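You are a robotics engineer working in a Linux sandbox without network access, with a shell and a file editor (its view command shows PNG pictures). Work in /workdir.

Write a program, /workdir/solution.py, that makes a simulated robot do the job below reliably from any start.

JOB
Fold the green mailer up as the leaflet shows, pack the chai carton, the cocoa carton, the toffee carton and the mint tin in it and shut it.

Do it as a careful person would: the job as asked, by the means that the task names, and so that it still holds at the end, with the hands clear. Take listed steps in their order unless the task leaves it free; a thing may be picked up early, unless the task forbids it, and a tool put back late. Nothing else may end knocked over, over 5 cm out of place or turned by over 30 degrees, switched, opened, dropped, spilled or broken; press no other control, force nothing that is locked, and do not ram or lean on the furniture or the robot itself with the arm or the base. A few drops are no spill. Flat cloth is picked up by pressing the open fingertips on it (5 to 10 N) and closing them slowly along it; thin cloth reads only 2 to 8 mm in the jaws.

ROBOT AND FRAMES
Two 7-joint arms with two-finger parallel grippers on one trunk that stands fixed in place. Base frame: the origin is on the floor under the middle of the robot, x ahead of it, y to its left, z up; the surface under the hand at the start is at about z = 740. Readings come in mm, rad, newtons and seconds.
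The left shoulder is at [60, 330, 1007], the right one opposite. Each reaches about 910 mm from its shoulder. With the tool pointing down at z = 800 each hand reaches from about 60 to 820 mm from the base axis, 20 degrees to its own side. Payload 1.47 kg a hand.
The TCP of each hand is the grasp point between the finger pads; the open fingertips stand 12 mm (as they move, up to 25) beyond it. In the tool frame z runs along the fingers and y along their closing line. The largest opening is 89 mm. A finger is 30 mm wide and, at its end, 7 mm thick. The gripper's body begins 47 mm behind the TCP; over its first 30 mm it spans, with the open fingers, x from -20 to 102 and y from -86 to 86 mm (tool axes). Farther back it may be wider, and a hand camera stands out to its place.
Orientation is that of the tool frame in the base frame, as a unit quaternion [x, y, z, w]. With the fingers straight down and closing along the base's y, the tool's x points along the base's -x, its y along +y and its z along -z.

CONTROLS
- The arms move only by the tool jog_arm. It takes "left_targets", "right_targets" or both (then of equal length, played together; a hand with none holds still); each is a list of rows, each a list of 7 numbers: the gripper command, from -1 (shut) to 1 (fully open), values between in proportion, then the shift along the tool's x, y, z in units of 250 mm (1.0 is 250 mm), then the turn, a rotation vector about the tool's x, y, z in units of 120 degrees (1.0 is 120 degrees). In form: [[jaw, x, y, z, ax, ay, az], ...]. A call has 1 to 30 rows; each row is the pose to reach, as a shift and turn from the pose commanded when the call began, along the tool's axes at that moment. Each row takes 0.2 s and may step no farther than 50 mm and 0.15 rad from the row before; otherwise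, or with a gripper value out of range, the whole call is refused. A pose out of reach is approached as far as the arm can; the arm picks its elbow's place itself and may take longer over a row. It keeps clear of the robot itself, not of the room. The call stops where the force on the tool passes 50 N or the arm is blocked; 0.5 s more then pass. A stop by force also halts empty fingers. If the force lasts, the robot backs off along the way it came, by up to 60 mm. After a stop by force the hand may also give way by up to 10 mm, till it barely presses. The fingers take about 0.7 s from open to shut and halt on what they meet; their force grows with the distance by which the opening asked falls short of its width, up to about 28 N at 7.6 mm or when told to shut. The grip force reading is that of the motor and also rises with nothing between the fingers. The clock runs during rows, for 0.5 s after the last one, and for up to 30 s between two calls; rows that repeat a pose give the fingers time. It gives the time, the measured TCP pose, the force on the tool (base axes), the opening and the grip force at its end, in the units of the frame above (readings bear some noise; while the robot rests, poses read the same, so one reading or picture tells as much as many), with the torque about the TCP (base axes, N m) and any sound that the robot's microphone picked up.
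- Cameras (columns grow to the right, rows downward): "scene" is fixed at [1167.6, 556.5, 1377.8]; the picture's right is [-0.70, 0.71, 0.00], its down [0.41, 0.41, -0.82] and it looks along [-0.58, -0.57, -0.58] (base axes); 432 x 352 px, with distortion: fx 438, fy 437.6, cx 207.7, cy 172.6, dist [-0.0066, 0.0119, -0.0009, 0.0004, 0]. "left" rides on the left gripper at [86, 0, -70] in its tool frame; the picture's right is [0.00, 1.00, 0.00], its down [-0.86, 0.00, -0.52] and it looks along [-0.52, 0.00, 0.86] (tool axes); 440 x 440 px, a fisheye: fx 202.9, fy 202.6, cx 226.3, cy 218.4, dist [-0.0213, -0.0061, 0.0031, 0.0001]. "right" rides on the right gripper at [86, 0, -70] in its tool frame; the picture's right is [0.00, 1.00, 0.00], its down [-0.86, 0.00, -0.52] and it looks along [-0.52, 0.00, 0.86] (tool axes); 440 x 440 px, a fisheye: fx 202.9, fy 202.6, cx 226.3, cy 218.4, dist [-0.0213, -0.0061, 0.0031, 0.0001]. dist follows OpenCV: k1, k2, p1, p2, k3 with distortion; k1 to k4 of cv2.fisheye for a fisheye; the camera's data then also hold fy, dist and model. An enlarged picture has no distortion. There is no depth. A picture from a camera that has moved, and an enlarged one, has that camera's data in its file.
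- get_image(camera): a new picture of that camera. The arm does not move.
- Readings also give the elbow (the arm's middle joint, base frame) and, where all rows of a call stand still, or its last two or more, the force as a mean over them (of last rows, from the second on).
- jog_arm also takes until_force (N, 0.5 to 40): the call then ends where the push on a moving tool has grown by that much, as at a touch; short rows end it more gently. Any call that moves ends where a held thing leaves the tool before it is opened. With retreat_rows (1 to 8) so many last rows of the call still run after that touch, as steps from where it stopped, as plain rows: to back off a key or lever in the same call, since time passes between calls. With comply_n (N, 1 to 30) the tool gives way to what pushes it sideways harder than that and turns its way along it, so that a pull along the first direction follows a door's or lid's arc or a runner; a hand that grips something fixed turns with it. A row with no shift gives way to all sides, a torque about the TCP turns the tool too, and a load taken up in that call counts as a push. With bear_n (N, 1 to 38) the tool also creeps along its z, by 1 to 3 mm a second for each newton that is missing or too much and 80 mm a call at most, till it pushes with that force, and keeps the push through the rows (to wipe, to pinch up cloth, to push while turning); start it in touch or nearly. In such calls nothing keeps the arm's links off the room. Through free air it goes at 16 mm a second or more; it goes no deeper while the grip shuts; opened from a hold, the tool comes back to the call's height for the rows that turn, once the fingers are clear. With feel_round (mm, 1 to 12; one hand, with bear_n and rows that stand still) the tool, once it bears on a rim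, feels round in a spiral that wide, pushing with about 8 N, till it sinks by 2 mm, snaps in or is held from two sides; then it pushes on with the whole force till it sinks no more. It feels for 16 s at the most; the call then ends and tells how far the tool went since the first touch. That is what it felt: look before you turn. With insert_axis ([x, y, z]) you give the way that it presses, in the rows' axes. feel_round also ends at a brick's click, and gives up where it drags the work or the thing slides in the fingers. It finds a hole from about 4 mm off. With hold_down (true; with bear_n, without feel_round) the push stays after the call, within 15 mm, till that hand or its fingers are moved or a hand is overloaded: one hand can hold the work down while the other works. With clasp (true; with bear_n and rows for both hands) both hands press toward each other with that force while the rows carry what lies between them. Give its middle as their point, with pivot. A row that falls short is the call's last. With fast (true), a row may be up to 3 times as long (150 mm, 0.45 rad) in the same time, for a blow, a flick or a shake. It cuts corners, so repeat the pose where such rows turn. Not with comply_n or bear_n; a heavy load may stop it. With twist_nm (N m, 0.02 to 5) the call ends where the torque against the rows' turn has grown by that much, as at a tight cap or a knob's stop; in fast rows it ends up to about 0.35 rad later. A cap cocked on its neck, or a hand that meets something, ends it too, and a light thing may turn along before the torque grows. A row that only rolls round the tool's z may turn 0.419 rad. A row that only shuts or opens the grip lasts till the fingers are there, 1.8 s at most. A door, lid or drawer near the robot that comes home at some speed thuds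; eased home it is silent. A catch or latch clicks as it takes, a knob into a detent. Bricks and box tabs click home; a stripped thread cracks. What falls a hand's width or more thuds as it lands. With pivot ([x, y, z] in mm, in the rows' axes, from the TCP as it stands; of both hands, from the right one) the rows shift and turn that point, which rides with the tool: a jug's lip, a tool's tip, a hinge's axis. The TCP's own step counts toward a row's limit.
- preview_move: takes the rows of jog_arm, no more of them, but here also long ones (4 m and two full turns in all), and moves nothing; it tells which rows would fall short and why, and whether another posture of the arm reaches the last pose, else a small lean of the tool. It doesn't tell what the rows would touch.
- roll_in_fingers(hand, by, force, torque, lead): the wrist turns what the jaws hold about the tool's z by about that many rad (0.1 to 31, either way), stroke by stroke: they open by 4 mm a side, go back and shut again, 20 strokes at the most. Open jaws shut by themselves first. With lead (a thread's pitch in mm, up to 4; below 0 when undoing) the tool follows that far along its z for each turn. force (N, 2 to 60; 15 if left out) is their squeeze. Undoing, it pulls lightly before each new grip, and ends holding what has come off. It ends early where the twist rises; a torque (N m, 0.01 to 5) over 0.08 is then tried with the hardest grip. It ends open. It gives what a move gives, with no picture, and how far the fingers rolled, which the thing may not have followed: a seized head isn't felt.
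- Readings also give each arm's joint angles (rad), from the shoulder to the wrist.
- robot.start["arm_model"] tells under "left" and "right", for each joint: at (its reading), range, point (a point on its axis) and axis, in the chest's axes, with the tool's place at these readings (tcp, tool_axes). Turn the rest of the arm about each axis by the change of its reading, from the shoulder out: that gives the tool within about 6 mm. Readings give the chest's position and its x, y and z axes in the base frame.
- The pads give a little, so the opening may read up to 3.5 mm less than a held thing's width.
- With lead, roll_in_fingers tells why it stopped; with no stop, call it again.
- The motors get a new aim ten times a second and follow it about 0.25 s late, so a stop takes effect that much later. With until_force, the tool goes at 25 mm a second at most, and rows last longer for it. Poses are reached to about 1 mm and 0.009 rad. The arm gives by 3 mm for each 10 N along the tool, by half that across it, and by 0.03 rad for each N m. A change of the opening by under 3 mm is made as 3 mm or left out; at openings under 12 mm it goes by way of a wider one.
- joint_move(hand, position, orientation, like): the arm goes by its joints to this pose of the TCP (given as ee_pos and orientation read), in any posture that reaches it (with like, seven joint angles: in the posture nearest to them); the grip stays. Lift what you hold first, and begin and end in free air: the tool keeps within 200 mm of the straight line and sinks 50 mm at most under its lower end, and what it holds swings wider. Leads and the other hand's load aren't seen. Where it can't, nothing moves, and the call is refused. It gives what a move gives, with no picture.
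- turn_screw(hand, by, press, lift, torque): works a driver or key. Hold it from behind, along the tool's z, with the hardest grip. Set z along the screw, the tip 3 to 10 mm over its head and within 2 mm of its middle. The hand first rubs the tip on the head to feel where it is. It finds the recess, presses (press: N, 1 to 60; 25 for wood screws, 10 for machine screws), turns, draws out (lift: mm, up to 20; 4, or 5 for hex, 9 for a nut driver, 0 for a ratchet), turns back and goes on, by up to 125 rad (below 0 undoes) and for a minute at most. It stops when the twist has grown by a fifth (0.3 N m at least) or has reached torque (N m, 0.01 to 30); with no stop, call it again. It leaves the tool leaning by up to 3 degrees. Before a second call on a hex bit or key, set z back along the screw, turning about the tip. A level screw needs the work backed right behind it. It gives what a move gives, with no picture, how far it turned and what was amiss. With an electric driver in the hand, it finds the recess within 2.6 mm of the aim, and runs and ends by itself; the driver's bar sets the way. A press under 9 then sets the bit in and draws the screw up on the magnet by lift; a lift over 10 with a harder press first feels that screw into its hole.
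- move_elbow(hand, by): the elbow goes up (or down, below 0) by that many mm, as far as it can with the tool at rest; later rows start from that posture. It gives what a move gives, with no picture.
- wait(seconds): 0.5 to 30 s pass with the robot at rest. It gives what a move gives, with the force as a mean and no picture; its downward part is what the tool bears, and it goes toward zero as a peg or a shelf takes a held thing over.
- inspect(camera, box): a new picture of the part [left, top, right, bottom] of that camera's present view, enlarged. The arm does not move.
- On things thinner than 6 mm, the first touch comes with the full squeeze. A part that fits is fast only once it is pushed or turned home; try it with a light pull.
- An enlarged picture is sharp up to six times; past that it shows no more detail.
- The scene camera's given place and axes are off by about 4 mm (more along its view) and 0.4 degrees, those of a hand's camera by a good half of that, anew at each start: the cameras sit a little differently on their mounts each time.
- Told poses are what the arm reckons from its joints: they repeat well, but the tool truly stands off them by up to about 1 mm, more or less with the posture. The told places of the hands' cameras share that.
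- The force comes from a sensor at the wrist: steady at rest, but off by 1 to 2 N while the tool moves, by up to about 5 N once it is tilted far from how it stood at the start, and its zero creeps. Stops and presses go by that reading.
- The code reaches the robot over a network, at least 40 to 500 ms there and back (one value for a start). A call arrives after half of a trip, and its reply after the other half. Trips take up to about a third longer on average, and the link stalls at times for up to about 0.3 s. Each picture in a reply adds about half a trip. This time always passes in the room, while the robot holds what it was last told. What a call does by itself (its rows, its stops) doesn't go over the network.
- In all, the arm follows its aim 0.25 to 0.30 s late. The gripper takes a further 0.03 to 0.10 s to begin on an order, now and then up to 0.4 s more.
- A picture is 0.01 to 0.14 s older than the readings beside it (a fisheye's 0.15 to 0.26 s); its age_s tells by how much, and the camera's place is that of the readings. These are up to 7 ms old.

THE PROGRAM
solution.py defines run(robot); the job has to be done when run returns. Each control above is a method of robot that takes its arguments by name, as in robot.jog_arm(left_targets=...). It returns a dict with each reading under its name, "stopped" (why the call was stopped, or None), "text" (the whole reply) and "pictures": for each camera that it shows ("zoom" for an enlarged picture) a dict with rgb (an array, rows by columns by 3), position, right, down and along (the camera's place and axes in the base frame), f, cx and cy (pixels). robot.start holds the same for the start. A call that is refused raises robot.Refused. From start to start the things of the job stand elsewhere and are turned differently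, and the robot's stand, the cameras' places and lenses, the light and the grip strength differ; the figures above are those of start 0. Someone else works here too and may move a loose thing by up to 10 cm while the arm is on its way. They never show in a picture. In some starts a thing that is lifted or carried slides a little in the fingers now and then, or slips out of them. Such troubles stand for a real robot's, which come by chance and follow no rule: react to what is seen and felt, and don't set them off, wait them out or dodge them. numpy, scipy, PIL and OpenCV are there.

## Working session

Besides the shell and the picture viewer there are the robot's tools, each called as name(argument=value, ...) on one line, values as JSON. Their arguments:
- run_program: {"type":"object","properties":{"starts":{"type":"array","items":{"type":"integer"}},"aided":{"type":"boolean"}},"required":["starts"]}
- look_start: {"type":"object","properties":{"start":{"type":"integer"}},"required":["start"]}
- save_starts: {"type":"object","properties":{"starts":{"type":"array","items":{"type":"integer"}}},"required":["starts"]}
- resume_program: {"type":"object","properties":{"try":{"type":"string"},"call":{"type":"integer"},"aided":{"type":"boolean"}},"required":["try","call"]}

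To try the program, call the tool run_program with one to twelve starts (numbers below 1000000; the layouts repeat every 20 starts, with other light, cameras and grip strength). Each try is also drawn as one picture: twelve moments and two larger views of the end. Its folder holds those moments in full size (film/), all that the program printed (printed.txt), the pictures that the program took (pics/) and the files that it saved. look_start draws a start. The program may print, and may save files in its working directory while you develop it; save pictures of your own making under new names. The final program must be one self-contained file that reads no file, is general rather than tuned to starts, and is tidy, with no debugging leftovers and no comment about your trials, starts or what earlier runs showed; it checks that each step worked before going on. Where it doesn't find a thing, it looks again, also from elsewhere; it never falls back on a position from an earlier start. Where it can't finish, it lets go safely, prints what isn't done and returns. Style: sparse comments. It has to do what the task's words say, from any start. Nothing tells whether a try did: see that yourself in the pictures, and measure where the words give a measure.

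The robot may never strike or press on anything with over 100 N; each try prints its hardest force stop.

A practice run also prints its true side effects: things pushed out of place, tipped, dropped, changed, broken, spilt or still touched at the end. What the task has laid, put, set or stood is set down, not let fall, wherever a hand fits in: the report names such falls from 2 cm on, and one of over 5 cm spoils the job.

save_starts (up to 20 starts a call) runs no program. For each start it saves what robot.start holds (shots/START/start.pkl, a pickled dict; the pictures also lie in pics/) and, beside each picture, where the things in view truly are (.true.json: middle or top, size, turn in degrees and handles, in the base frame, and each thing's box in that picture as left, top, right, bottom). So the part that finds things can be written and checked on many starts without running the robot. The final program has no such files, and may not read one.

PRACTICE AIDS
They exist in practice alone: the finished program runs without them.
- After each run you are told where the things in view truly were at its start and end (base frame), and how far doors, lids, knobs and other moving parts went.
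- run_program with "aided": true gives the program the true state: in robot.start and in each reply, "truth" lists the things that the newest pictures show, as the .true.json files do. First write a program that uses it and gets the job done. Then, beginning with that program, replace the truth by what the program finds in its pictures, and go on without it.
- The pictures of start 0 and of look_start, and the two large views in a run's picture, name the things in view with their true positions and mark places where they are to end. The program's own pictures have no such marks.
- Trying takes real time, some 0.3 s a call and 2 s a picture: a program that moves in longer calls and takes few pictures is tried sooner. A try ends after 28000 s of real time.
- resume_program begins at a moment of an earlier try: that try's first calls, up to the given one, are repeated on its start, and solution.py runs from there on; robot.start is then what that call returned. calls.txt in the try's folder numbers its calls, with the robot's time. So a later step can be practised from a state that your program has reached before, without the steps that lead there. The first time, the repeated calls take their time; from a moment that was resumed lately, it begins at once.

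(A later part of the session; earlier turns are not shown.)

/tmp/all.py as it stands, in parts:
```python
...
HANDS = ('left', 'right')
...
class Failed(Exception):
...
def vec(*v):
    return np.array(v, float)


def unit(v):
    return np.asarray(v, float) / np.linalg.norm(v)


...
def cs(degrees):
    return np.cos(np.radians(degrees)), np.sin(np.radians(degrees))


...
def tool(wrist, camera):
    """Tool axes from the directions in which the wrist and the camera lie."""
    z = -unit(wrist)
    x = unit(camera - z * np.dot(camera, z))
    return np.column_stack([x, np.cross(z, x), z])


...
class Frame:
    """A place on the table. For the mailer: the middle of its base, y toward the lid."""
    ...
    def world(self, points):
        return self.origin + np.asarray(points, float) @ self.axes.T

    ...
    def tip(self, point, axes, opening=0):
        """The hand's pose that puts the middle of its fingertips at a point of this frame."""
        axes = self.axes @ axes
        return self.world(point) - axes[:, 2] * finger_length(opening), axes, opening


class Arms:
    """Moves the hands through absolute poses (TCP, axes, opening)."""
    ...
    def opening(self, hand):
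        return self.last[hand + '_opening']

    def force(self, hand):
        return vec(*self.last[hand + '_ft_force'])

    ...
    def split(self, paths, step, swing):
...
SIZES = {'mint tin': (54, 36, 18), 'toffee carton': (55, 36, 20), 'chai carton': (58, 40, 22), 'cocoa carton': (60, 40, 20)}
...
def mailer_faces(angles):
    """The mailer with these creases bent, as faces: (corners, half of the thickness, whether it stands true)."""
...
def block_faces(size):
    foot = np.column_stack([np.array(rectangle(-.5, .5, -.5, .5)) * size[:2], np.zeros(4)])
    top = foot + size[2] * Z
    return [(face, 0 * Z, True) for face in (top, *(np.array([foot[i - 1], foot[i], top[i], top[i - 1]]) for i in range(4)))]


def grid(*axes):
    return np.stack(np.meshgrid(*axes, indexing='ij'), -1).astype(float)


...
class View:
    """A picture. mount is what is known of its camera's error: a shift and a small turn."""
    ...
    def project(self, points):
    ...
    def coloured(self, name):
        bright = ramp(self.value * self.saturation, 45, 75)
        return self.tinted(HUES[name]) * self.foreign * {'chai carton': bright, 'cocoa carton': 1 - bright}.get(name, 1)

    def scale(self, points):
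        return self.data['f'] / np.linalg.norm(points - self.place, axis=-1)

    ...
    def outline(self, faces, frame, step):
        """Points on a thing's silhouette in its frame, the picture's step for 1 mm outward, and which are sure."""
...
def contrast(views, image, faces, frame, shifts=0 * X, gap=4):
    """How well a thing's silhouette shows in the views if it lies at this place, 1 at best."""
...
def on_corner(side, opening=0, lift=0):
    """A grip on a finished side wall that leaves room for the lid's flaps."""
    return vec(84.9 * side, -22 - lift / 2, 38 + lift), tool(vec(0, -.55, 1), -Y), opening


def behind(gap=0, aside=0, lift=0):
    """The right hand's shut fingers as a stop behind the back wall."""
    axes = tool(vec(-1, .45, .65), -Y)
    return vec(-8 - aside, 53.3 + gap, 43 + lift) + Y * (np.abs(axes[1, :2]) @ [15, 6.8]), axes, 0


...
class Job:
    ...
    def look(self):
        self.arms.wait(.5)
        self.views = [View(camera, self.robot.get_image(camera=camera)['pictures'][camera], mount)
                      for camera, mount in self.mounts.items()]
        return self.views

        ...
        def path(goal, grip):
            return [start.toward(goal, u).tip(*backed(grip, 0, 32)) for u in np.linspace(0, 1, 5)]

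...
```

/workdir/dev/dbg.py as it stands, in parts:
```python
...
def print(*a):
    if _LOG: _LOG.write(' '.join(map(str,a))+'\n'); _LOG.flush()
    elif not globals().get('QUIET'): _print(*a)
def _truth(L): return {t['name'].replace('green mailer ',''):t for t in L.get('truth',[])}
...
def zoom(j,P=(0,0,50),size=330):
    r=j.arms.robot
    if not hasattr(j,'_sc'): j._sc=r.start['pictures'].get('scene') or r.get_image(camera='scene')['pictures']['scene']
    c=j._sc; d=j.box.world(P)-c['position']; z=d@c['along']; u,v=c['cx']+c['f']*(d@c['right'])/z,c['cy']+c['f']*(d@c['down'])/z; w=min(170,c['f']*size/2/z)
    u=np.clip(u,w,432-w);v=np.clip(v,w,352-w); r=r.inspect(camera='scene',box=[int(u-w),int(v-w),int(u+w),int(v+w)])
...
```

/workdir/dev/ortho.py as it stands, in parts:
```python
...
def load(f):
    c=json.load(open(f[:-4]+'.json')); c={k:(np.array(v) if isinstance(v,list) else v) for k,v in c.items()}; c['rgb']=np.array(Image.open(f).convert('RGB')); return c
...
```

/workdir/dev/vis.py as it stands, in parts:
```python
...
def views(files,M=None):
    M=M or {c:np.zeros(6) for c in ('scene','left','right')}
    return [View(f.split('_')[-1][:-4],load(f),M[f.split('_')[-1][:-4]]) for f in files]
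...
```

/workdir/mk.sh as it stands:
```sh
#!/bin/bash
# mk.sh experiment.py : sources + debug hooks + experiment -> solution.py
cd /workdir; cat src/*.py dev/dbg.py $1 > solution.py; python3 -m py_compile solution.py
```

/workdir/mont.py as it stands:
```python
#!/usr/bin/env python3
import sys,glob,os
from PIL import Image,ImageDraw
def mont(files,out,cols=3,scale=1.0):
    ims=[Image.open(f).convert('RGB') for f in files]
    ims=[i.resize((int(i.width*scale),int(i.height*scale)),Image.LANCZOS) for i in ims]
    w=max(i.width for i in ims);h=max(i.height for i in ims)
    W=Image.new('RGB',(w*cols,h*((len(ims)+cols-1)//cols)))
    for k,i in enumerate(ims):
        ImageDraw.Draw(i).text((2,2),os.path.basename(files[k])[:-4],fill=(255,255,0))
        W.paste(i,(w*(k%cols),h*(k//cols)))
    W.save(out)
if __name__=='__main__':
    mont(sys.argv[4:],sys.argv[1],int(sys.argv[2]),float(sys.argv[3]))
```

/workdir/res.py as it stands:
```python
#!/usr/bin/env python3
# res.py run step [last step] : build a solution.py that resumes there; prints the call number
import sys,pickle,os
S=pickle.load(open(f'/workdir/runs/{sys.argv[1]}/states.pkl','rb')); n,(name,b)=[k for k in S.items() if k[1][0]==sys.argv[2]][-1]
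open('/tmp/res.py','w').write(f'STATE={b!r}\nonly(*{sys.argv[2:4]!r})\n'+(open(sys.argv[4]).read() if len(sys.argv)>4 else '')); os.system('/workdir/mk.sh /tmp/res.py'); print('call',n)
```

```bash
cd /workdir && sed -n '/STEP fold_flaps/,$p' runs/029_start64/log.txt | cut -c1-200 | grep -v "q |   $"
```

```text
STEP fold_flaps #369 t639
#370 t644 |R -371,-148,359 o89 q0.7,0.4,-1.2,1.4,0.8,1.6,-0.4 |   
#371 t647 |R -126,-47,109 o30 q0.9,0.9,-0.9,1.2,0.8,1.8,0.0 |   
  SEE #375 box 476,49,90 s0.49 err 1.1,-0.2,0.0 gap 1.5 1.1s
#376 t655 |R -85,-22,38 o10 F-1,0,1 T-19,1,-3 q1.0,1.0,-0.9,1.3,0.8,1.7,0.1 | M 0,-1,1 90 t0 toff -26,-2,13 0 t0 chai 29,-3,32 1 t0   
#377 t657 |L 191,51,220 o60 |R F-1,2,5 q-0.2,-0.2,-0.1,2.4,0.9,1.4,-0.7 |   
#378 t661 |L 67,53,192 o60 F-0,1,0 q0.0,-0.0,-0.1,2.5,1.3,1.3,-2.4 |   
#380 t668 |L 57,28,143 o3 F1,-0,1 |R -84,-21,38 o10 F-0,2,5 T-10,-1,18 q-0.1,0.8,-0.1,1.9,1.3,2.0,-0.6 | M 1,1,2 91 t0 chai 30,-1,32 1 t0 tf=123  
#382 t677 |L 150,-10,182 o24 F-1,1,0 |R -84,-22,39 o10 F-1,1,4 q-0.1,0.6,-0.1,1.8,1.0,1.9,-1.3 | tf=71  
#383 t680 |L 108,111,100 o50 F-1,-0,0 q0.0,-0.3,-0.0,2.9,1.5,0.9,-2.5 | chai 30,-3,32 1 t0   
#384 t685 |L 72,44,100 o50 F1,1,0 |R -85,-23,38 o10 F-2,-1,4 q0.1,0.1,-0.0,2.5,1.3,1.0,-2.5 | M 0,-2,3 90 t1 chai 28,-4,33 0 t1 coco -32,-3,34 -1 t1 rlw=116  
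#385 t688 |L 53,48,99 o14 F1,0,0 |R -85,-22,39 o10 F-2,-1,4 T-7,10,16 q | M -1,0,1 90 t0 chai 28,-2,32 1 t0 rlw=161  
#386 t692 |L 53,48,99 o12 F0,1,0 q | rlw=164  
#387 t694 |L 186,18,99 o70 F-0,1,0 q-0.1,0.2,-0.1,2.4,1.0,1.2,-2.5 | rlw=95  
#388 t699 |L 126,-46,108 o30 F-0,1,0 q0.3,0.6,-0.1,1.5,0.2,1.6,0.2 | M 1,0,1 90 t0 chai 30,-2,32 1 t0 coco -30,-2,33 0 t0   
  SEE #392 box 477,50,90 s0.45 err 1.1,-0.2,0.4 gap 1.5 1.1s
#393 t706 |L 86,-21,37 o10 F-2,1,0 q0.4,0.7,-0.1,1.6,0.2,1.4,0.2 |   
#394 t708 |L T-17,6,5 |R -154,-47,88 o30 F-0,0,1 q0.9,0.9,-0.9,1.3,0.7,1.8,-0.0 | liw=99  
#395 t713 |R -106,111,99 o50 F-1,-0,0 q1.9,-1.0,-1.5,2.9,0.4,-0.3,-1.6 |   ['the right wrist leant on something, up to 7 N']
#396 t718 |R -70,43,100 o50 F-2,-0,1 q2.1,-0.9,-1.7,2.5,0.3,0.2,-1.7 | toff -25,0,14 0 t0 coco -29,-1,34 0 t0 llw=116 lid=2  
#397 t720 |L 87,-21,37 o10 F2,-0,0 |R -51,47,100 o11 F-3,0,1 q | M 2,0,2 90 t0 chai 31,-1,32 1 t0 llw=165 lid=-0  
#399 t726 |R -184,17,100 o70 F-1,-1,0 q1.8,-0.9,-1.7,2.5,0.2,0.5,-1.8 | llw=96  
#400 t729 |L 156,-46,88 o30 F0,0,1 |R -183,17,100 o70 F-0,-0,1 q0.3,0.6,-0.1,1.5,0.2,1.5,0.1 | riw=98  
#401 t732 |L 151,21,240 o50 F-0,0,1 q0.5,-0.2,-0.1,2.2,-0.0,1.2,0.3 |   
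  SEE #405 box 477,50,90 s0.54 err 0.1,-1.2,0.5 gap 0.1 1.0s
  BEND ('lid', 0) 0
  BEND ('tuck', 0) 70
  BEND ('wing', 1) 100
  BEND ('wing', -1) 100
flaps 0 70 100 100
END 477,50,90 s0.54 err 0.1,-1.2,0.5 E229 M 1,0,1 90 t0 mint 30,-3,12 -1 t0 toff -25,-1,13 -1 t0 chai 30,-1,32 1 t0 coco -29,-1,33 0 t0 bw=90 fw=89 lbe=90 lfe=89 liw=99 llw=96 low=90 lwt=80 rbe=89 rfe
STEP shut #406 t733
#407 t741 |R -27,83,42 o0 F-0,-0,1 q2.4,-1.7,-1.8,2.7,0.5,-0.9,-0.7 | mint 30,-3,12 -1 t0   
#408 t743 |R -7,67,43 o0 F-0,0,1 q2.4,-1.7,-1.7,2.6,0.5,-0.9,-0.7 |   
#409 t746 |L 1,64,208 o50 F-1,-0,0 q0.7,-0.3,0.1,2.5,-0.5,0.7,-0.4 |   
#410 t749 |L 1,37,150 o54 F-0,-0,2 q0.7,-0.1,0.0,2.4,-0.4,0.6,-0.5 | tf=89  
#411 t750 |L 1,12,133 o48 F0,0,2 q0.7,0.1,-0.0,2.1,-0.0,0.9,-0.9 | lid=12 tf=106  
#412 t752 |L 1,-5,117 o44 F-0,1,4 q0.6,0.3,-0.0,1.9,0.1,1.0,-1.1 | lid=28 tf=110  
#413 t754 |L 1,-14,101 o38 F-1,-0,4 q0.5,0.5,-0.0,1.7,0.2,1.3,-1.1 | lid=44 tf=116  
#414 t755 |L 1,-20,89 o38 F-0,0,3 q | lid=54  
#415 t756 |L 2,-25,78 o39 F-0,-0,3 q | lid=63 tf=113  
#416 t757 |L 1,-26,74 o38 F-0,0,3 T-17,-4,-6 q | lid=67  
#417 t759 |L 0,-38,70 o63 F-1,2,3 q | toff -26,-2,13 0 t0 tf=104  
#418 t760 |L 1,-41,69 o62 F-0,1,1 q | coco -30,-3,33 0 t0 lid=75 tf=101  
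#419 t761 |L 1,-44,64 o62 F-0,0,2 q | M 1,-2,1 90 t0 mint 30,-5,12 -1 t0 chai 30,-3,32 1 t0 lid=83 tf=96  
#420 t762 |L 1,-44,62 o62 F-0,-1,2 q | lid=87 tf=93  
#421 t763 |L 1,-44,60 o62 F0,-0,3 q | lid=89 tf=91  
#422 t765 |L 2,-44,148 o62 q0.6,0.3,-0.1,1.8,0.1,1.1,-1.1 |   
#423 t766 |L 1,-44,149 o62 F-0,1,0 |R -118,88,133 o0 q1.9,-1.4,-1.4,2.9,1.0,-0.6,-0.8 |   
#424 t769 |R -137,92,206 o0 F-0,-1,1 q0.5,-0.3,0.2,2.4,-0.1,0.9,0.7 |   
#425 t773 |L 304,-107,268 o87 |R -376,-142,359 o89 F0,-1,0 q0.2,0.1,-0.4,1.8,0.5,1.2,-0.4 0.2,0.2,-0.4,1.4,0.5,1.5,-0.3 |   
  SEE #431 box 480,50,90 s0.46 err 0.6,-0.7,0.3 gap 2.6 1.3s
  BEND ('lid', 0) 95
END 480,50,90 s0.46 err 0.6,-0.7,0.3 E229 M 1,1,1 90 t0 mint 30,-3,12 -1 t0 toff -26,-0,13 0 t0 chai 30,-1,32 1 t0 coco -30,-0,33 0 t0 bw=91 fw=89 lbe=90 lfe=89 liw=99 llw=96 low=90 lwt=80 lid=89 rbe=
The mailer is folded, packed and shut.
```

```bash
cd /workdir && cat > dev/emu.py <<'E'
# kinematic stand-in for the robot: differential IK, truth instead of vision, clearances of the arm's links
import sys,pickle,re; sys.path.insert(0,'/workdir/dev')
from vis import *
import vis
def rod(a,t):
    K=np.array([[0,-a[2],a[1]],[a[2],0,-a[0]],[-a[1],a[0],0]]); return np.eye(3)+np.sin(t)*K+(1-np.cos(t))*K@K
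class Chain:
    def __init__(s,m):
        s.at=np.array(m['at']); s.P=np.array(m['point'])+1007*Z; s.A=np.array([unit(a) for a in m['axis']]); s.tcp=np.array(m['tcp'])+1007*Z; s.R=np.array(m['tool_axes']).T; s.lim=np.array(m['range'])
    def fk(s,q):
        R,t=np.eye(3),np.zeros(3); P=[];A=[]
        for p,a,d in zip(s.P,s.A,q-s.at):
            P.append(R@p+t); A.append(R@a); r=rod(a,d); t=t+R@(p-r@p); R=R@r
        return R@s.tcp+t,R@s.R,np.array(P),np.array(A)
    def ik(s,q,p,R,n=8):
        for _ in range(n):
            t,r,P,A=s.fk(q); e=np.r_[(p-t)/1000,Rot.from_matrix(R@r.T).as_rotvec()*PAR['wr']]
            J=np.vstack([np.cross(A,(t-P)/1000).T,A.T*PAR['wr']]); W=np.array(PAR['W']); Ji=W[:,None]*J.T@np.linalg.inv((J*W)@J.T+PAR['lam']*np.eye(6))
            d=Ji@e+(np.eye(7)-Ji@J)@(PAR['k']*(np.array(PAR['rest'])-q))*(_<2); d*=min(1,.3/np.abs(d).max()) if np.abs(d).max() else 1
            q=np.clip(q+d,*s.lim.T)
            if np.abs(e).max()<2e-4 and _>1: break
        return q,np.abs(e).max()
PAR=dict(wr=.3,W=[1]*7,lam=1e-5,k=0,rest=[0,0,0,1.55,0,.7,0])
if __name__=='__main__':
    st=pickle.load(open('/workdir/shots/4/start.pkl','rb')); C=Chain(st['arm_model']['right']); B=Frame(477,50,90)
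    def seg(q,poses):
        q,_=C.ik(np.array(q,float),*poses[0][:2],20); a=Arms.__new__(Arms); a.aim={'right':poses[0]}
        for p,R,_ in a.split({'right':poses[1:]},22,.07)['right']: q,e=C.ik(q,p,R)
        return np.round(q,1)
    side=-1
    def at(angle, radius, opening, swing):
        axes = tool(vec(side * cs(swing)[0], cs(swing)[1], .7), Z); across = axes[:, 1] * np.sign(axes[1, 1])
        corner = vec(side * (77 + radius * cs(angle)[0]), 51.6 - radius * cs(angle)[1], 112)
        return corner + across * opening / 2 - 15 * axes[:, 0], axes, opening
    p,a,o=on_corner(-1,30,50); park=(vec(620,-330,1110),tool(vec(-.15,-.45,1),X),89)
    for k in (0,.003,.01,.03):
        PAR['k']=k; print('k',k)
        print(seg([.7,.4,-1.2,1.4,.8,1.6,-.4],[park,B.tip(p+vec(-40,0,20),a,o)]),'0.9,0.9,-0.9,1.2,0.8,1.8,0.0')
        print(seg([.9,.9,-.9,1.3,.7,1.8,0],[B.tip(p-70*X,a,o),B.tip(*at(-20,100,50,10)),B.tip(*at(-50,42,50,15))]),'1.9,-1.0,-1.5,2.9,0.4,-0.3,-1.6')
        print(seg([1.8,-.9,-1.7,2.5,.2,.5,-1.8],[B.tip(*at(35,120,70,0)),B.tip(*behind(20,110,40)),B.tip(*behind(15,20))]),'2.4,-1.7,-1.8,2.7,0.5,-0.9,-0.7')
        print(seg([.6,.3,-1,1.4,.7,1.6,-.4],[park,(vec(740,281-370,930),tool(vec(-.6,0,1),X),89)]),'1.1,0.8,-0.9,1.5,0.7,0.6,0.0')
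    for q in ([.3,.9,-.5,1.2,1.5,1.2,-1.8],[.4,.8,-.5,1.3,1.4,1.2,-1.7],[1.2,1.6,-1.5,1.3,.8,1.2,1.4],[1.9,-1.0,-1.5,2.9,0.4,-0.3,-1.6],[2.4,-1.7,-1.8,2.7,0.5,-0.9,-0.7]):
        t,r,P,A=C.fk(np.array(q)); print(np.round(P[[3,4,6]]).tolist(),np.round(t))
E
python3 dev/emu.py
```

```text
k 0
[ 0.9  0.9 -0.9  1.2  0.7  1.8  0.1] 0.9,0.9,-0.9,1.2,0.8,1.8,0.0
[ 1.9 -1.  -1.5  2.9  0.5 -0.3 -1.7] 1.9,-1.0,-1.5,2.9,0.4,-0.3,-1.6
[ 2.4 -1.8 -1.8  2.7  0.5 -1.  -0.8] 2.4,-1.7,-1.8,2.7,0.5,-0.9,-0.7
[ 1.1  0.8 -0.9  1.5  0.7  0.6  0. ] 1.1,0.8,-0.9,1.5,0.7,0.6,0.0
k 0.003
[ 0.9  0.9 -0.8  1.2  0.7  1.8  0.1] 0.9,0.9,-0.9,1.2,0.8,1.8,0.0
[ 1.9 -1.1 -1.4  2.9  0.9 -0.3 -2.1] 1.9,-1.0,-1.5,2.9,0.4,-0.3,-1.6
[ 2.4 -1.7 -1.8  2.7  0.5 -0.9 -0.7] 2.4,-1.7,-1.8,2.7,0.5,-0.9,-0.7
[ 1.   0.8 -0.8  1.5  0.6  0.6  0.1] 1.1,0.8,-0.9,1.5,0.7,0.6,0.0
k 0.01
[ 0.8  0.8 -0.6  1.2  0.5  1.7  0.2] 0.9,0.9,-0.9,1.2,0.8,1.8,0.0
[ 1.1 -0.2 -0.6  2.8  1.9  0.6 -2.6] 1.9,-1.0,-1.5,2.9,0.4,-0.3,-1.6
[ 2.4 -1.6 -1.8  2.7  0.4 -0.9 -0.5] 2.4,-1.7,-1.8,2.7,0.5,-0.9,-0.7
[ 0.9  0.7 -0.7  1.5  0.4  0.5  0.2] 1.1,0.8,-0.9,1.5,0.7,0.6,0.0
k 0.03
[ 0.5  0.7 -0.2  1.3  0.3  1.6  0.3] 0.9,0.9,-0.9,1.2,0.8,1.8,0.0
[ 0.5 -0.2 -0.   2.8  1.9  0.7 -2.5] 1.9,-1.0,-1.5,2.9,0.4,-0.3,-1.6
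[ 2.5 -1.4 -1.9  2.7  0.2 -0.9 -0.3] 2.4,-1.7,-1.8,2.7,0.5,-0.9,-0.7
[ 0.7  0.6 -0.4  1.5  0.   0.5  0.4] 1.1,0.8,-0.9,1.5,0.7,0.6,0.0
[[314.0, -278.0, 1153.0], [654.0, -319.0, 1075.0], [748.0, -282.0, 1004.0]] [ 795. -167.  921.]
[[293.0, -259.0, 1178.0], [635.0, -275.0, 1099.0], [723.0, -233.0, 1024.0]] [ 757. -119.  934.]
[[215.0, -76.0, 995.0], [562.0, -34.0, 968.0], [660.0, -88.0, 915.0]] [ 696. -190.  812.]
[[189.0, -545.0, 1168.0], [250.0, -238.0, 1008.0], [347.0, -182.0, 957.0]] [384. -61. 877.]
[[308.0, -488.0, 957.0], [243.0, -143.0, 944.0], [324.0, -106.0, 859.0]] [366.  15. 780.]
```

```bash
cd /workdir && python3 -c "
import json;print(json.load(open('runs/029_start77/pics/000_scene.json')))"; sed -n '/^#218 /,/^in box/p' runs/029_start77/log.txt | cut -c1-260 | grep -v "q |   $" | head -30; P=runs/029_start77/pics; python3 mont.py /tmp/m.png 3 1 $P/000_scene.png $P/215_scene.png $P/227_scene.png $P/249_scene.png $P/255_scene.png $P/272_scene.png
```

```text
{'position': [1214.9, 320.3, 1878.8], 'right': [-0.3703, 0.9289, 0.0], 'down': [0.761, 0.3034, -0.5735], 'along': [-0.5327, -0.2124, -0.8192], 'f': 476.5, 'cx': 207.7, 'cy': 172.6, 'fy': 476.0, 'dist': [-0.0066, 0.0119, -0.0009, 0.0004, 0], 'model': 'radial', 'age_s': 0.038}
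  SEE #221 toffee carton 816,-86,84 s0.23 err -1.1,0.5,-0.5
  SEE #221 chai carton 765,6,4 s0.68 err -1.9,0.2,1.2
  SEE #221 cocoa carton 663,-119,152 s0.23 err -1.3,-0.2,0.4
pack toffee carton inf
fetch toffee carton 18.674651148791874
  to [680.         -25.17079861 740.        ] 113.54458657909825 55.19397434259355
#222 t386 |L 304,-109,269 o89 |R -427,-143,359 o89 F2,1,1 T-14,34,-11 q-0.3,0.1,-0.1,1.8,0.5,1.3,-0.5 0.5,0.3,-0.9,1.4,0.7,1.5,-0.3 |   
#223 t389 |R -222,-328,45 o68 F4,1,2 T-3,59,-32 q0.2,1.2,-0.3,1.0,1.5,1.1,-2.0 |   ['the right wrist leant on something, up to 8 N']
  SEE #227 toffee carton 817,-86,85 s0.32 err 0.4,-0.1,0.7
#228 t394 |R -183,-343,19 o68 F4,2,2 T-6,61,-35 q0.2,1.3,-0.3,0.8,1.5,1.1,-1.9 |   
#229 t396 |R -183,-342,18 o34 F4,1,2 T-3,58,-29 q | toff -191,-340,11 73 t0   
#230 t398 |R -121,-202,51 o34 F3,1,3 T-11,64,-1 q0.3,1.1,-0.3,1.1,1.3,1.4,-2.2 | toff -129,-203,44 102 t0   
#231 t399 |R -121,-202,32 o34 F4,0,2 T-8,64,4 q | toff -129,-204,25 102 t0   
#232 t401 |R -121,-202,18 o34 F3,0,2 T-7,64,5 q | toff -129,-204,11 102 t0   
#234 t406 |R -137,-205,159 o69 F4,0,3 T-8,64,5 q0.4,0.9,-0.4,1.1,1.2,1.5,-2.0 |   
  SEE #238 toffee carton 680,-26,102 s0.25 err 0.0,0.3,-0.4
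pack toffee carton 10.871465819241276
#239 t411 |R -427,-142,360 o89 F2,1,1 T-12,36,-10 q0.5,0.3,-0.9,1.4,0.7,1.5,-0.3 |   
#240 t415 |L -123,-203,57 o58 q0.5,1.0,-0.0,1.1,0.2,1.0,2.2 |   
  SEE #244 toffee carton 678,-26,103 s0.36 err -1.9,-0.4,1.5
#245 t419 |L -130,-202,8 o58 q0.5,1.0,-0.0,1.1,0.2,1.0,2.2 |   
#246 t421 |L -130,-202,8 o34 q | toff -130,-203,13 103 t1   
#247 t422 |L -130,-201,84 o34 F0,0,-1 q0.5,0.9,-0.1,1.0,0.2,1.1,2.2 | toff -129,-202,89 103 t1   
#248 t425 |L -26,-69,86 o34 q0.2,0.5,0.2,1.7,-0.1,1.1,0.5 | toff -26,-70,90 1 t1   
  SEE #252 box 475,102,91 s0.31 err -0.5,1.1,0.6 gap 1.4 1.2s
#253 t429 |L -26,1,84 o34 q0.3,0.3,0.3,2.0,-0.0,1.0,0.6 | toff -26,-0,88 1 t1   
#254 t431 |L -26,1,23 o34 F0,-1,-0 q0.3,0.4,0.3,2.0,-0.1,0.8,0.6 | toff -26,-0,27 1 t1   
#255 t433 |L -26,1,10 o34 F0,-1,0 q | toff -26,-1,15 1 t1   
#256 t434 |L -26,0,11 o43 F0,-1,0 q | mint 28,-2,12 1 t0 toff -26,-1,13 1 t0   
#258 t438 |L -26,-18,112 o80 F0,-1,0 q0.3,0.3,0.3,1.9,-0.0,1.0,0.5 |   
```

View /tmp/m.png

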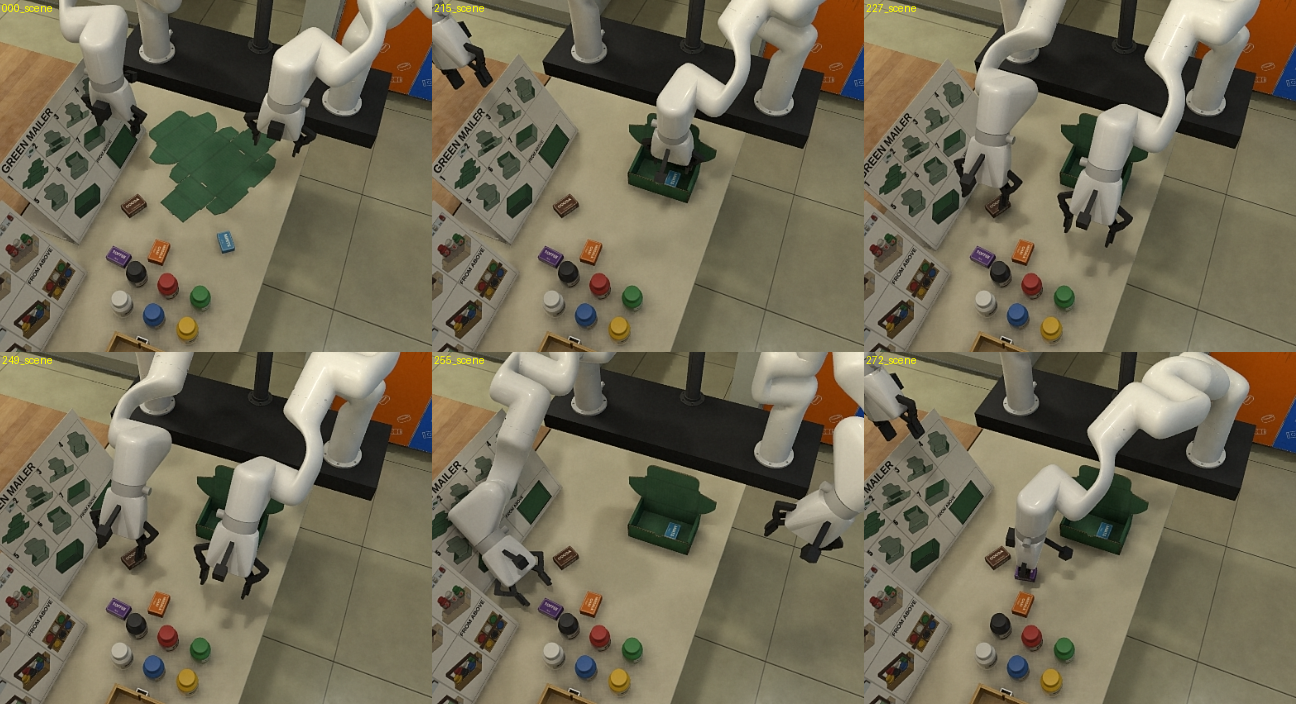

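```bash
cd /workdir && cat > /tmp/ov.py <<'E'
import sys; sys.path.insert(0,'/workdir/dev')
from emu import *
def balls(C,q):
    t,R,P,A=C.fk(q); up=unit(P[2]-P[1]); fore=A[4]*np.sign(A[4]@(P[4]-P[3])); root=t-247*R[:,2]
    e=unit(np.cross(up,P[3]-P[2])); w=unit(np.cross(root-P[4],R[:,2]))
    line=[P[1]+150*up,P[3],P[3]-70*e,P[4]-230*fore-15*e,P[4]-130*fore,P[4]+55*w,P[4],root,root+100*R[:,2]]
    return np.vstack([np.linspace(a,b,3) for a,b in zip(line,line[1:])])
ims=[]
for n in map(int,sys.argv[1:]):
    st=pickle.load(open(f'/workdir/shots/{n}/start.pkl','rb')); v=View('scene',st['pictures']['scene'],np.zeros(6)); im=np.uint8(v.data['rgb']).copy(); print(n,v.place)
    for h in HANDS:
        B=balls(Chain(st['arm_model'][h]),np.array(st[h+'_joint angles'])); m=np.zeros(im.shape[:2],np.uint8)
        for p,s in zip(v.project(B),v.scale(B)): cv2.circle(m,tuple(np.int32(p)),int(48*s),1,-1)
        cv2.drawContours(im,cv2.findContours(m,cv2.RETR_LIST,1)[0],-1,(255,0,0),1)
    ims.append(im)
Image.fromarray(np.vstack([np.hstack(ims[i:i+3]) for i in (0,3)])).save('/tmp/m.png')
E
python3 /tmp/ov.py 17 3 6 9 13 18
```

```text
17 [1205.1  333.2 1881.3]
3 [1244.4  195.4 1424.4]
6 [ 901.2  323.6 1554.9]
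9 [ 986.9  346.3 1571.3]
13 [  49.4  174.2 1500.5]
18 [1062.   414.1 1489.1]
```

View /tmp/m.png

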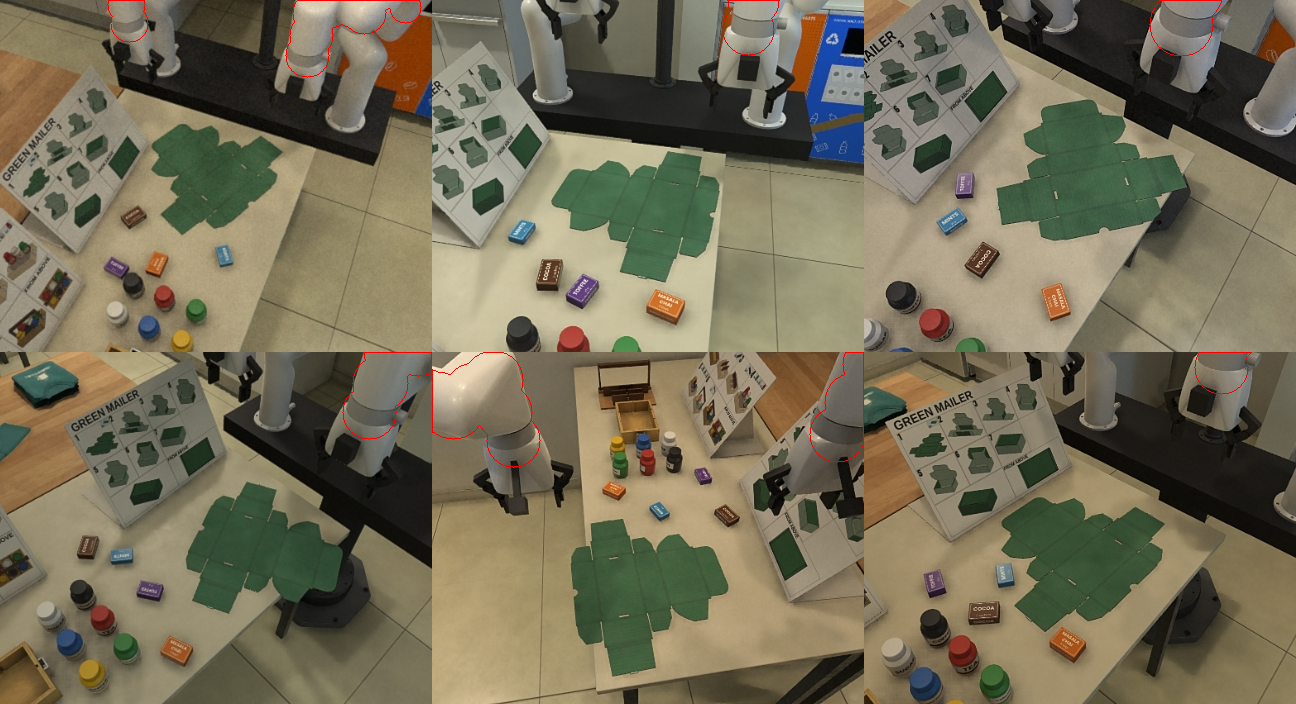

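```bash
cd /workdir && cat > /tmp/ov.py <<'E'
import sys; sys.path.insert(0,'/workdir/dev')
from emu import *
def balls(C,q):
    t,R,P,A=C.fk(q); up=unit(P[2]-P[1]); fore=A[4]*np.sign(A[4]@(P[4]-P[3])); root=t-247*R[:,2]
    e=unit(np.cross(up,P[3]-P[2])); w=unit(np.cross(root-P[4],R[:,2]))
    line=[P[1]+190*up,P[3]-30*e,P[3]+65*e,P[4]-230*fore+15*e,P[4]-140*fore,P[4]+55*w,P[4],root,root+100*R[:,2]]
    return np.vstack([np.linspace(a,b,4) for a,b in zip(line,line[1:])]),np.array([P[1],P[2],P[3],P[4]-342*fore,P[4],root,t])
ims=[]; st=pickle.load(open(f'/workdir/shots/17/start.pkl','rb')); D='/workdir/runs/029_start77/pics/'
for n,Q in ((227,dict(left=(0.4,0.5,-0.2,1.7,-0.1,0.4,0.3),right=(1.1,0.8,-0.9,1.5,0.7,0.6,0.0))),(255,dict(right=(0.2,1.2,-0.3,1.0,1.5,1.1,-2.0),left=(-0.3,0.1,-0.1,1.8,0.5,1.3,-0.5))),(272,dict(left=(0.5,1.0,0,1.1,0.2,1.0,2.2))),(215,dict(left=(0.3,0.3,0.3,1.9,0,1.0,0.5)))):
    v=views([D+'%d_scene.png'%n])[0]; im=cv2.resize(np.uint8(v.data['rgb']),None,fx=1.5,fy=1.5)
    for h,q in Q.items():
        c=json.load(open(D+'%d_%s.json'%(n+1+HANDS.index(h),h))); R=np.array([c['right'],c['down'],c['along']]).T@np.array([[0,1,0],[-.855,0,-.518],[-.518,0,.855]]); C=Chain(st['arm_model'][h])
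        q,e=C.ik(np.array(q,float),c['position']-R@vec(86,0,-70),R,20)
        B,S=balls(C,q); m=np.zeros(im.shape[:2],np.uint8)
        for p,s in zip(v.project(B),v.scale(B)): cv2.circle(m,tuple(np.int32(p*1.5)),int(48*s*1.5),1,-1)
        cv2.drawContours(im,cv2.findContours(m,cv2.RETR_LIST,1)[0],-1,(255,0,0),1); cv2.polylines(im,[np.int32(1.5*v.project(S))],False,(0,0,255))
    ims.append(im[:400])
Image.fromarray(np.vstack([np.hstack(ims[i:i+2]) for i in (0,2)])).save('/tmp/m.png')
E
python3 /tmp/ov.py
```

```text
(no output)
```

View /tmp/m.png

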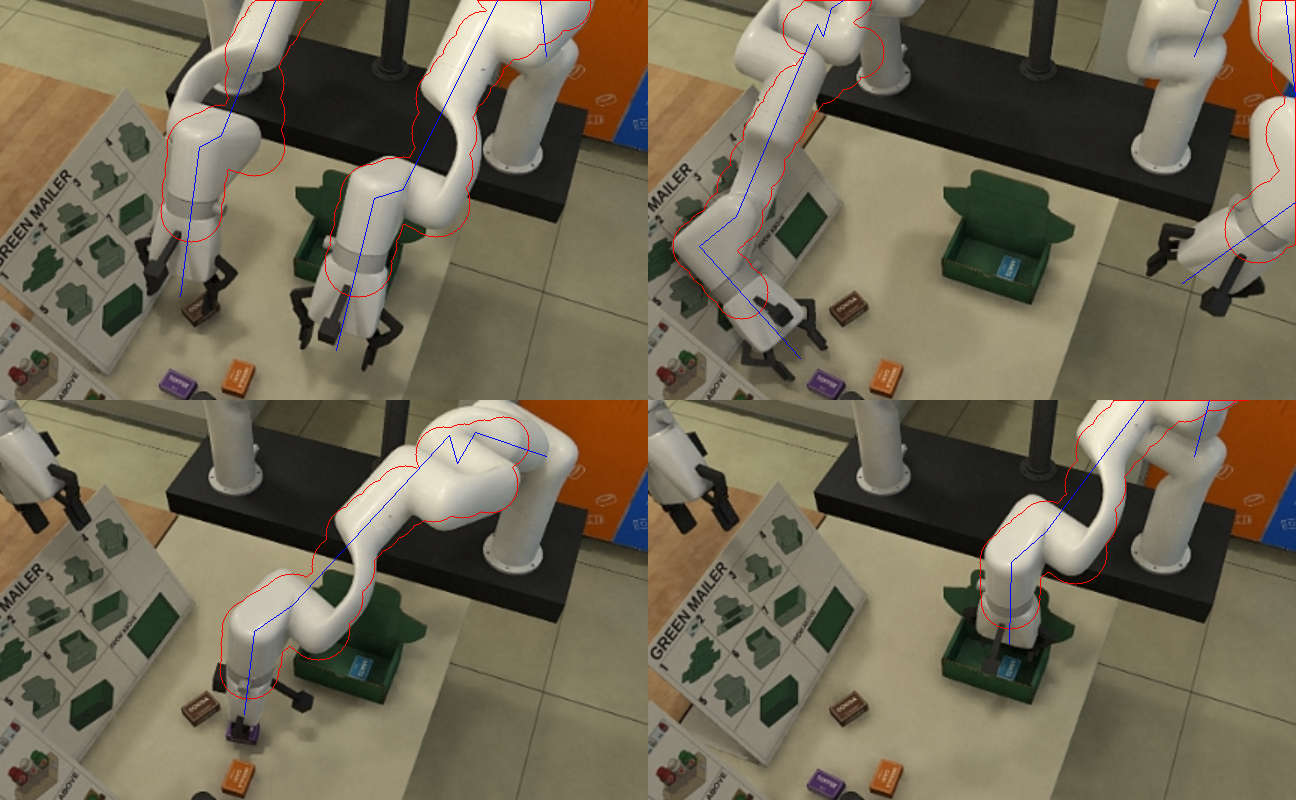

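```bash
cd /workdir
f(){ cut -c1-230 | grep -v "q |   $"; }; tail -12 runs/029_start60/log.txt | head -9 | f; echo; grep -B6 "^retry" runs/029_start76/log.txt | f; echo; grep -B7 -A2 "^retry" runs/029_start64/log.txt | f; echo; sed -n '/^#288/,/^#290/p' runs/029_start77/log.txt | f; sed -n '/STEP shut/,$p' runs/029_start77/log.txt | f | head -12
```

```text
  SEE #44 box NONE  0.8s
#45 t62 |R -59,501,419 o89 F-1,0,-0 q0.4,0.4,-0.8,1.2,0.7,1.7,-0.3 |   
  SEE #49 box NONE  0.7s
  SEE #53 box NONE  0.8s
FAILED the mailer is not to be seen
END 511,168,186 s0.34 err 0.8,0.7,-0.1 E231 M 1,1,2 -174 t0 mint -327,360,9 -69 t0 toff -283,244,10 98 t0 chai -294,152,11 -152 t0 coco -209,332,10 -87 t0 

#237 t432 |R 27,-2,8 o43 F1,-1,-0 q | mint 27,-4,12 0 t0   
#239 t436 |R 27,-20,109 o80 F1,-0,-0 q1.3,0.9,-0.9,1.2,0.8,1.4,0.4 |   
in box 0.736097
#244 t440 |R 26,-92,146 o80 F1,-0,-0 q0.8,1.2,-0.8,0.4,0.8,1.8,0.6 |   ['right hand out of reach, approached as far as the arm can: row 3 (row 3: the arm is stretched; short by 20.0 mm and 0.0 rad)']
retry a pose was out of reach

  SEE #313 cocoa carton 711,-48,23 s0.76 err 0.5,-0.9,0.3
#314 t555 |R -99,-236,8 o62 F-1,-0,0 q0.9,1.1,-0.8,1.3,0.9,0.8,-0.5 |   
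#315 t557 |R -98,-236,7 o38 q | coco -99,-234,12 23 t0   
#316 t560 |R -134,-180,40 o35 q1.2,1.0,-1.0,1.7,0.9,0.8,0.0 | coco -113,-211,10 12 t0  stopped in row 6 (right hand): the held thing left the tool; the commanded pose is now the measured one 
retry a good slipped out of the fingers
#320 t567 |R -132,-162,160 o47 q1.4,0.8,-1.2,1.7,0.7,1.0,0.1 |   

#288 t479 |L -71,-229,9 o61 q0.5,1.0,-0.2,1.2,0.3,0.9,2.4 |   
#290 t482 |L -71,-229,86 o34 q0.5,0.9,-0.2,1.1,0.2,1.0,2.5 | chai -71,-231,11 -55 t0  stopped in row 2 (left hand): the held thing left the tool; the commanded pose is now the measured one 
STEP shut #410 t674
#411 t680 |R -27,83,43 o0 F4,2,2 T-1,59,-43 q1.3,0.3,-0.5,2.5,2.6,0.8,-1.4 |   
#412 t682 |R -8,67,43 o0 F4,2,3 T1,64,-44 q1.3,0.4,-0.5,2.4,2.6,0.8,-1.4 |   
#413 t685 |L 0,64,207 o50 q0.5,-0.4,0.2,2.6,-0.4,0.6,-0.6 |   
#414 t687 |L 1,37,150 o54 q0.4,-0.2,0.2,2.5,-0.4,0.5,-0.6 | lid=1 tf=89  
#415 t690 |L 1,11,133 o52 F-1,0,1 T18,-9,5 q0.4,0.0,0.1,2.2,-0.0,0.8,-1.0 | M 1,-22,1 92 t0 mint 30,-27,12 3 t0 toff -24,-24,13 2 t0 chai 31,-28,32 -178 t0 coco -27,-28,33 -178 t0 lid=-5 tf=84  
#416 t691 |L -1,-6,124 o53 F2,4,15 T81,13,-5 q0.4,0.2,0.1,2.0,0.0,1.0,-1.1 | M -0,-24,1 91 t0 mint 29,-29,12 2 t0 toff -25,-26,13 2 t0 chai 29,-31,32 -178 t0 coco -29,-30,33 -179 t0 lid=5 tf=89  
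#417 t692 |L -1,-15,108 o52 F1,4,16 T89,8,4 q0.3,0.4,0.1,1.8,0.1,1.3,-1.2 | lid=17 tf=98  
#418 t693 |L -1,-20,97 o52 F-0,5,18 T104,-6,4 q | lid=26 tf=102  
#419 t694 |L -1,-24,88 o53 F0,4,19 T123,-11,13 q | lid=34  
#420 t696 |L -1,-28,85 o56 F1,1,21 T127,0,5 q | lid=37  
#421 t698 |L -1,-40,78 o68 F1,2,15 T104,-5,5 q | M -1,-31,1 91 t0 mint 28,-35,12 2 t0 toff -27,-32,13 2 t0 chai 28,-37,32 -178 t0 coco -31,-36,33 -179 t0 lid=41 tf=76  
```

```bash
cd /workdir && python3 mont.py /tmp/m.png 3 1 $(ls runs/029_start60/pics/*.png | tail -10 | head -3) $(ls runs/029_start62/pics/*.png | tail -10 | head -3)
```

```text
(no output)
```

View /tmp/m.png

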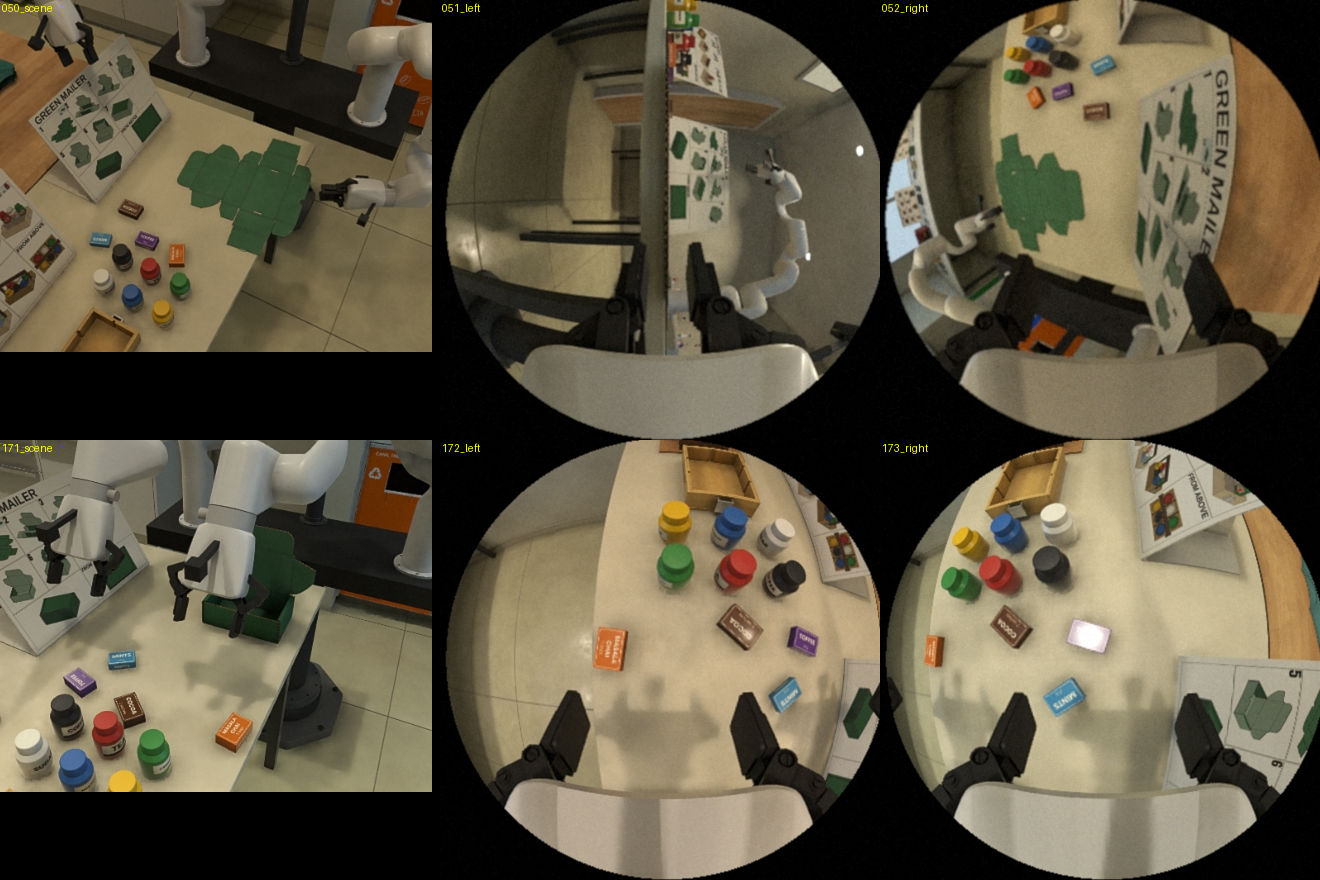

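```bash
cd /workdir && cat > /tmp/v.py <<'E'
import sys,pickle; sys.path.insert(0,'/workdir/dev')
from vis import *
def V(run,n):
    M=pickle.loads(list(pickle.load(open(f'/workdir/runs/{run}/states.pkl','rb')).values())[-1][1])['mounts']
    return views([f'/workdir/runs/{run}/pics/{n+i:03d}_{c}.png' for i,c in enumerate(('scene','left','right'))],M)
if __name__=='__main__':
    vs=V('029_start60',50); F=Frame(510,167,-174); fa=mailer_faces({})
    for v in vs: print(v.camera,contrast([v],green,fa,F),len(v.outline(fa,F,12)[0]),[np.round(np.nanmedian(v.at(im,F.world(grid(np.arange(-50,50,9),np.arange(0,150,9),[3])))),2) for im in (v.hue,v.saturation,v.value,v.green)])
    vs=V('029_start62',171); F=Frame(806,-215,-107); n='toffee carton'; fa=block_faces(SIZES[n])
    for v in vs: print(v.camera,contrast([v],lambda v:v.coloured(n),fa,F),contrast([v],foreign,fa,F),[np.round(np.nanmedian(v.at(im,F.world(grid(np.arange(-20,20,2),np.arange(-14,15,2),[20])))),2) for im in (v.hue,v.saturation,v.value)])
E
python3 /tmp/v.py; cat > /tmp/x.py <<'E'
_go=Arms.go
def go(s,paths,step=45,swing=.14,**k):
    if list(paths)==['left'] and step<20:
        for p in s.split(paths,6,.1)['left']:
            _go(s,{'left':[p]}); T=_truth(s.last); print('    ',T['tuck flap']['now'],T['lid']['now'],np.round(s.force('left'),1),round(p[2],1),s.opening('left'))
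        zoom(JOB,(0,20,140),170); go.n+=1
        if go.n==2: raise Failed('stop')
    else: _go(s,paths,step,swing,**k)
go.n=0; Arms.go=go; Job.let_go=lambda s:0
_sh=Job.shut_lid
def sh(s): s.look(); _sh(s)
Job.shut_lid=sh
E
./res.py 029_start77 shut shut /tmp/x.py
```

```text
scene [0.10702144] 147 [np.float32(106.53), np.float32(0.39), np.float32(77.38), np.float32(1.0)]
left [0.] 0 [np.float32(40.6), np.float32(0.36), np.float32(67.82), np.float32(0.0)]
right [0.03390921] 143 [np.float32(108.33), np.float32(0.39), np.float32(92.51), np.float32(1.0)]
scene [0.1696413] [0.8928421] [np.float32(300.1), np.float32(0.18), np.float32(139.43)]
left [0.0915156] [0.9431885] [np.float32(298.79), np.float32(0.35), np.float32(110.51)]
right [0.] [0.8496123] [np.float32(128.12), np.float32(0.01), np.float32(253.94)]
call 410
```

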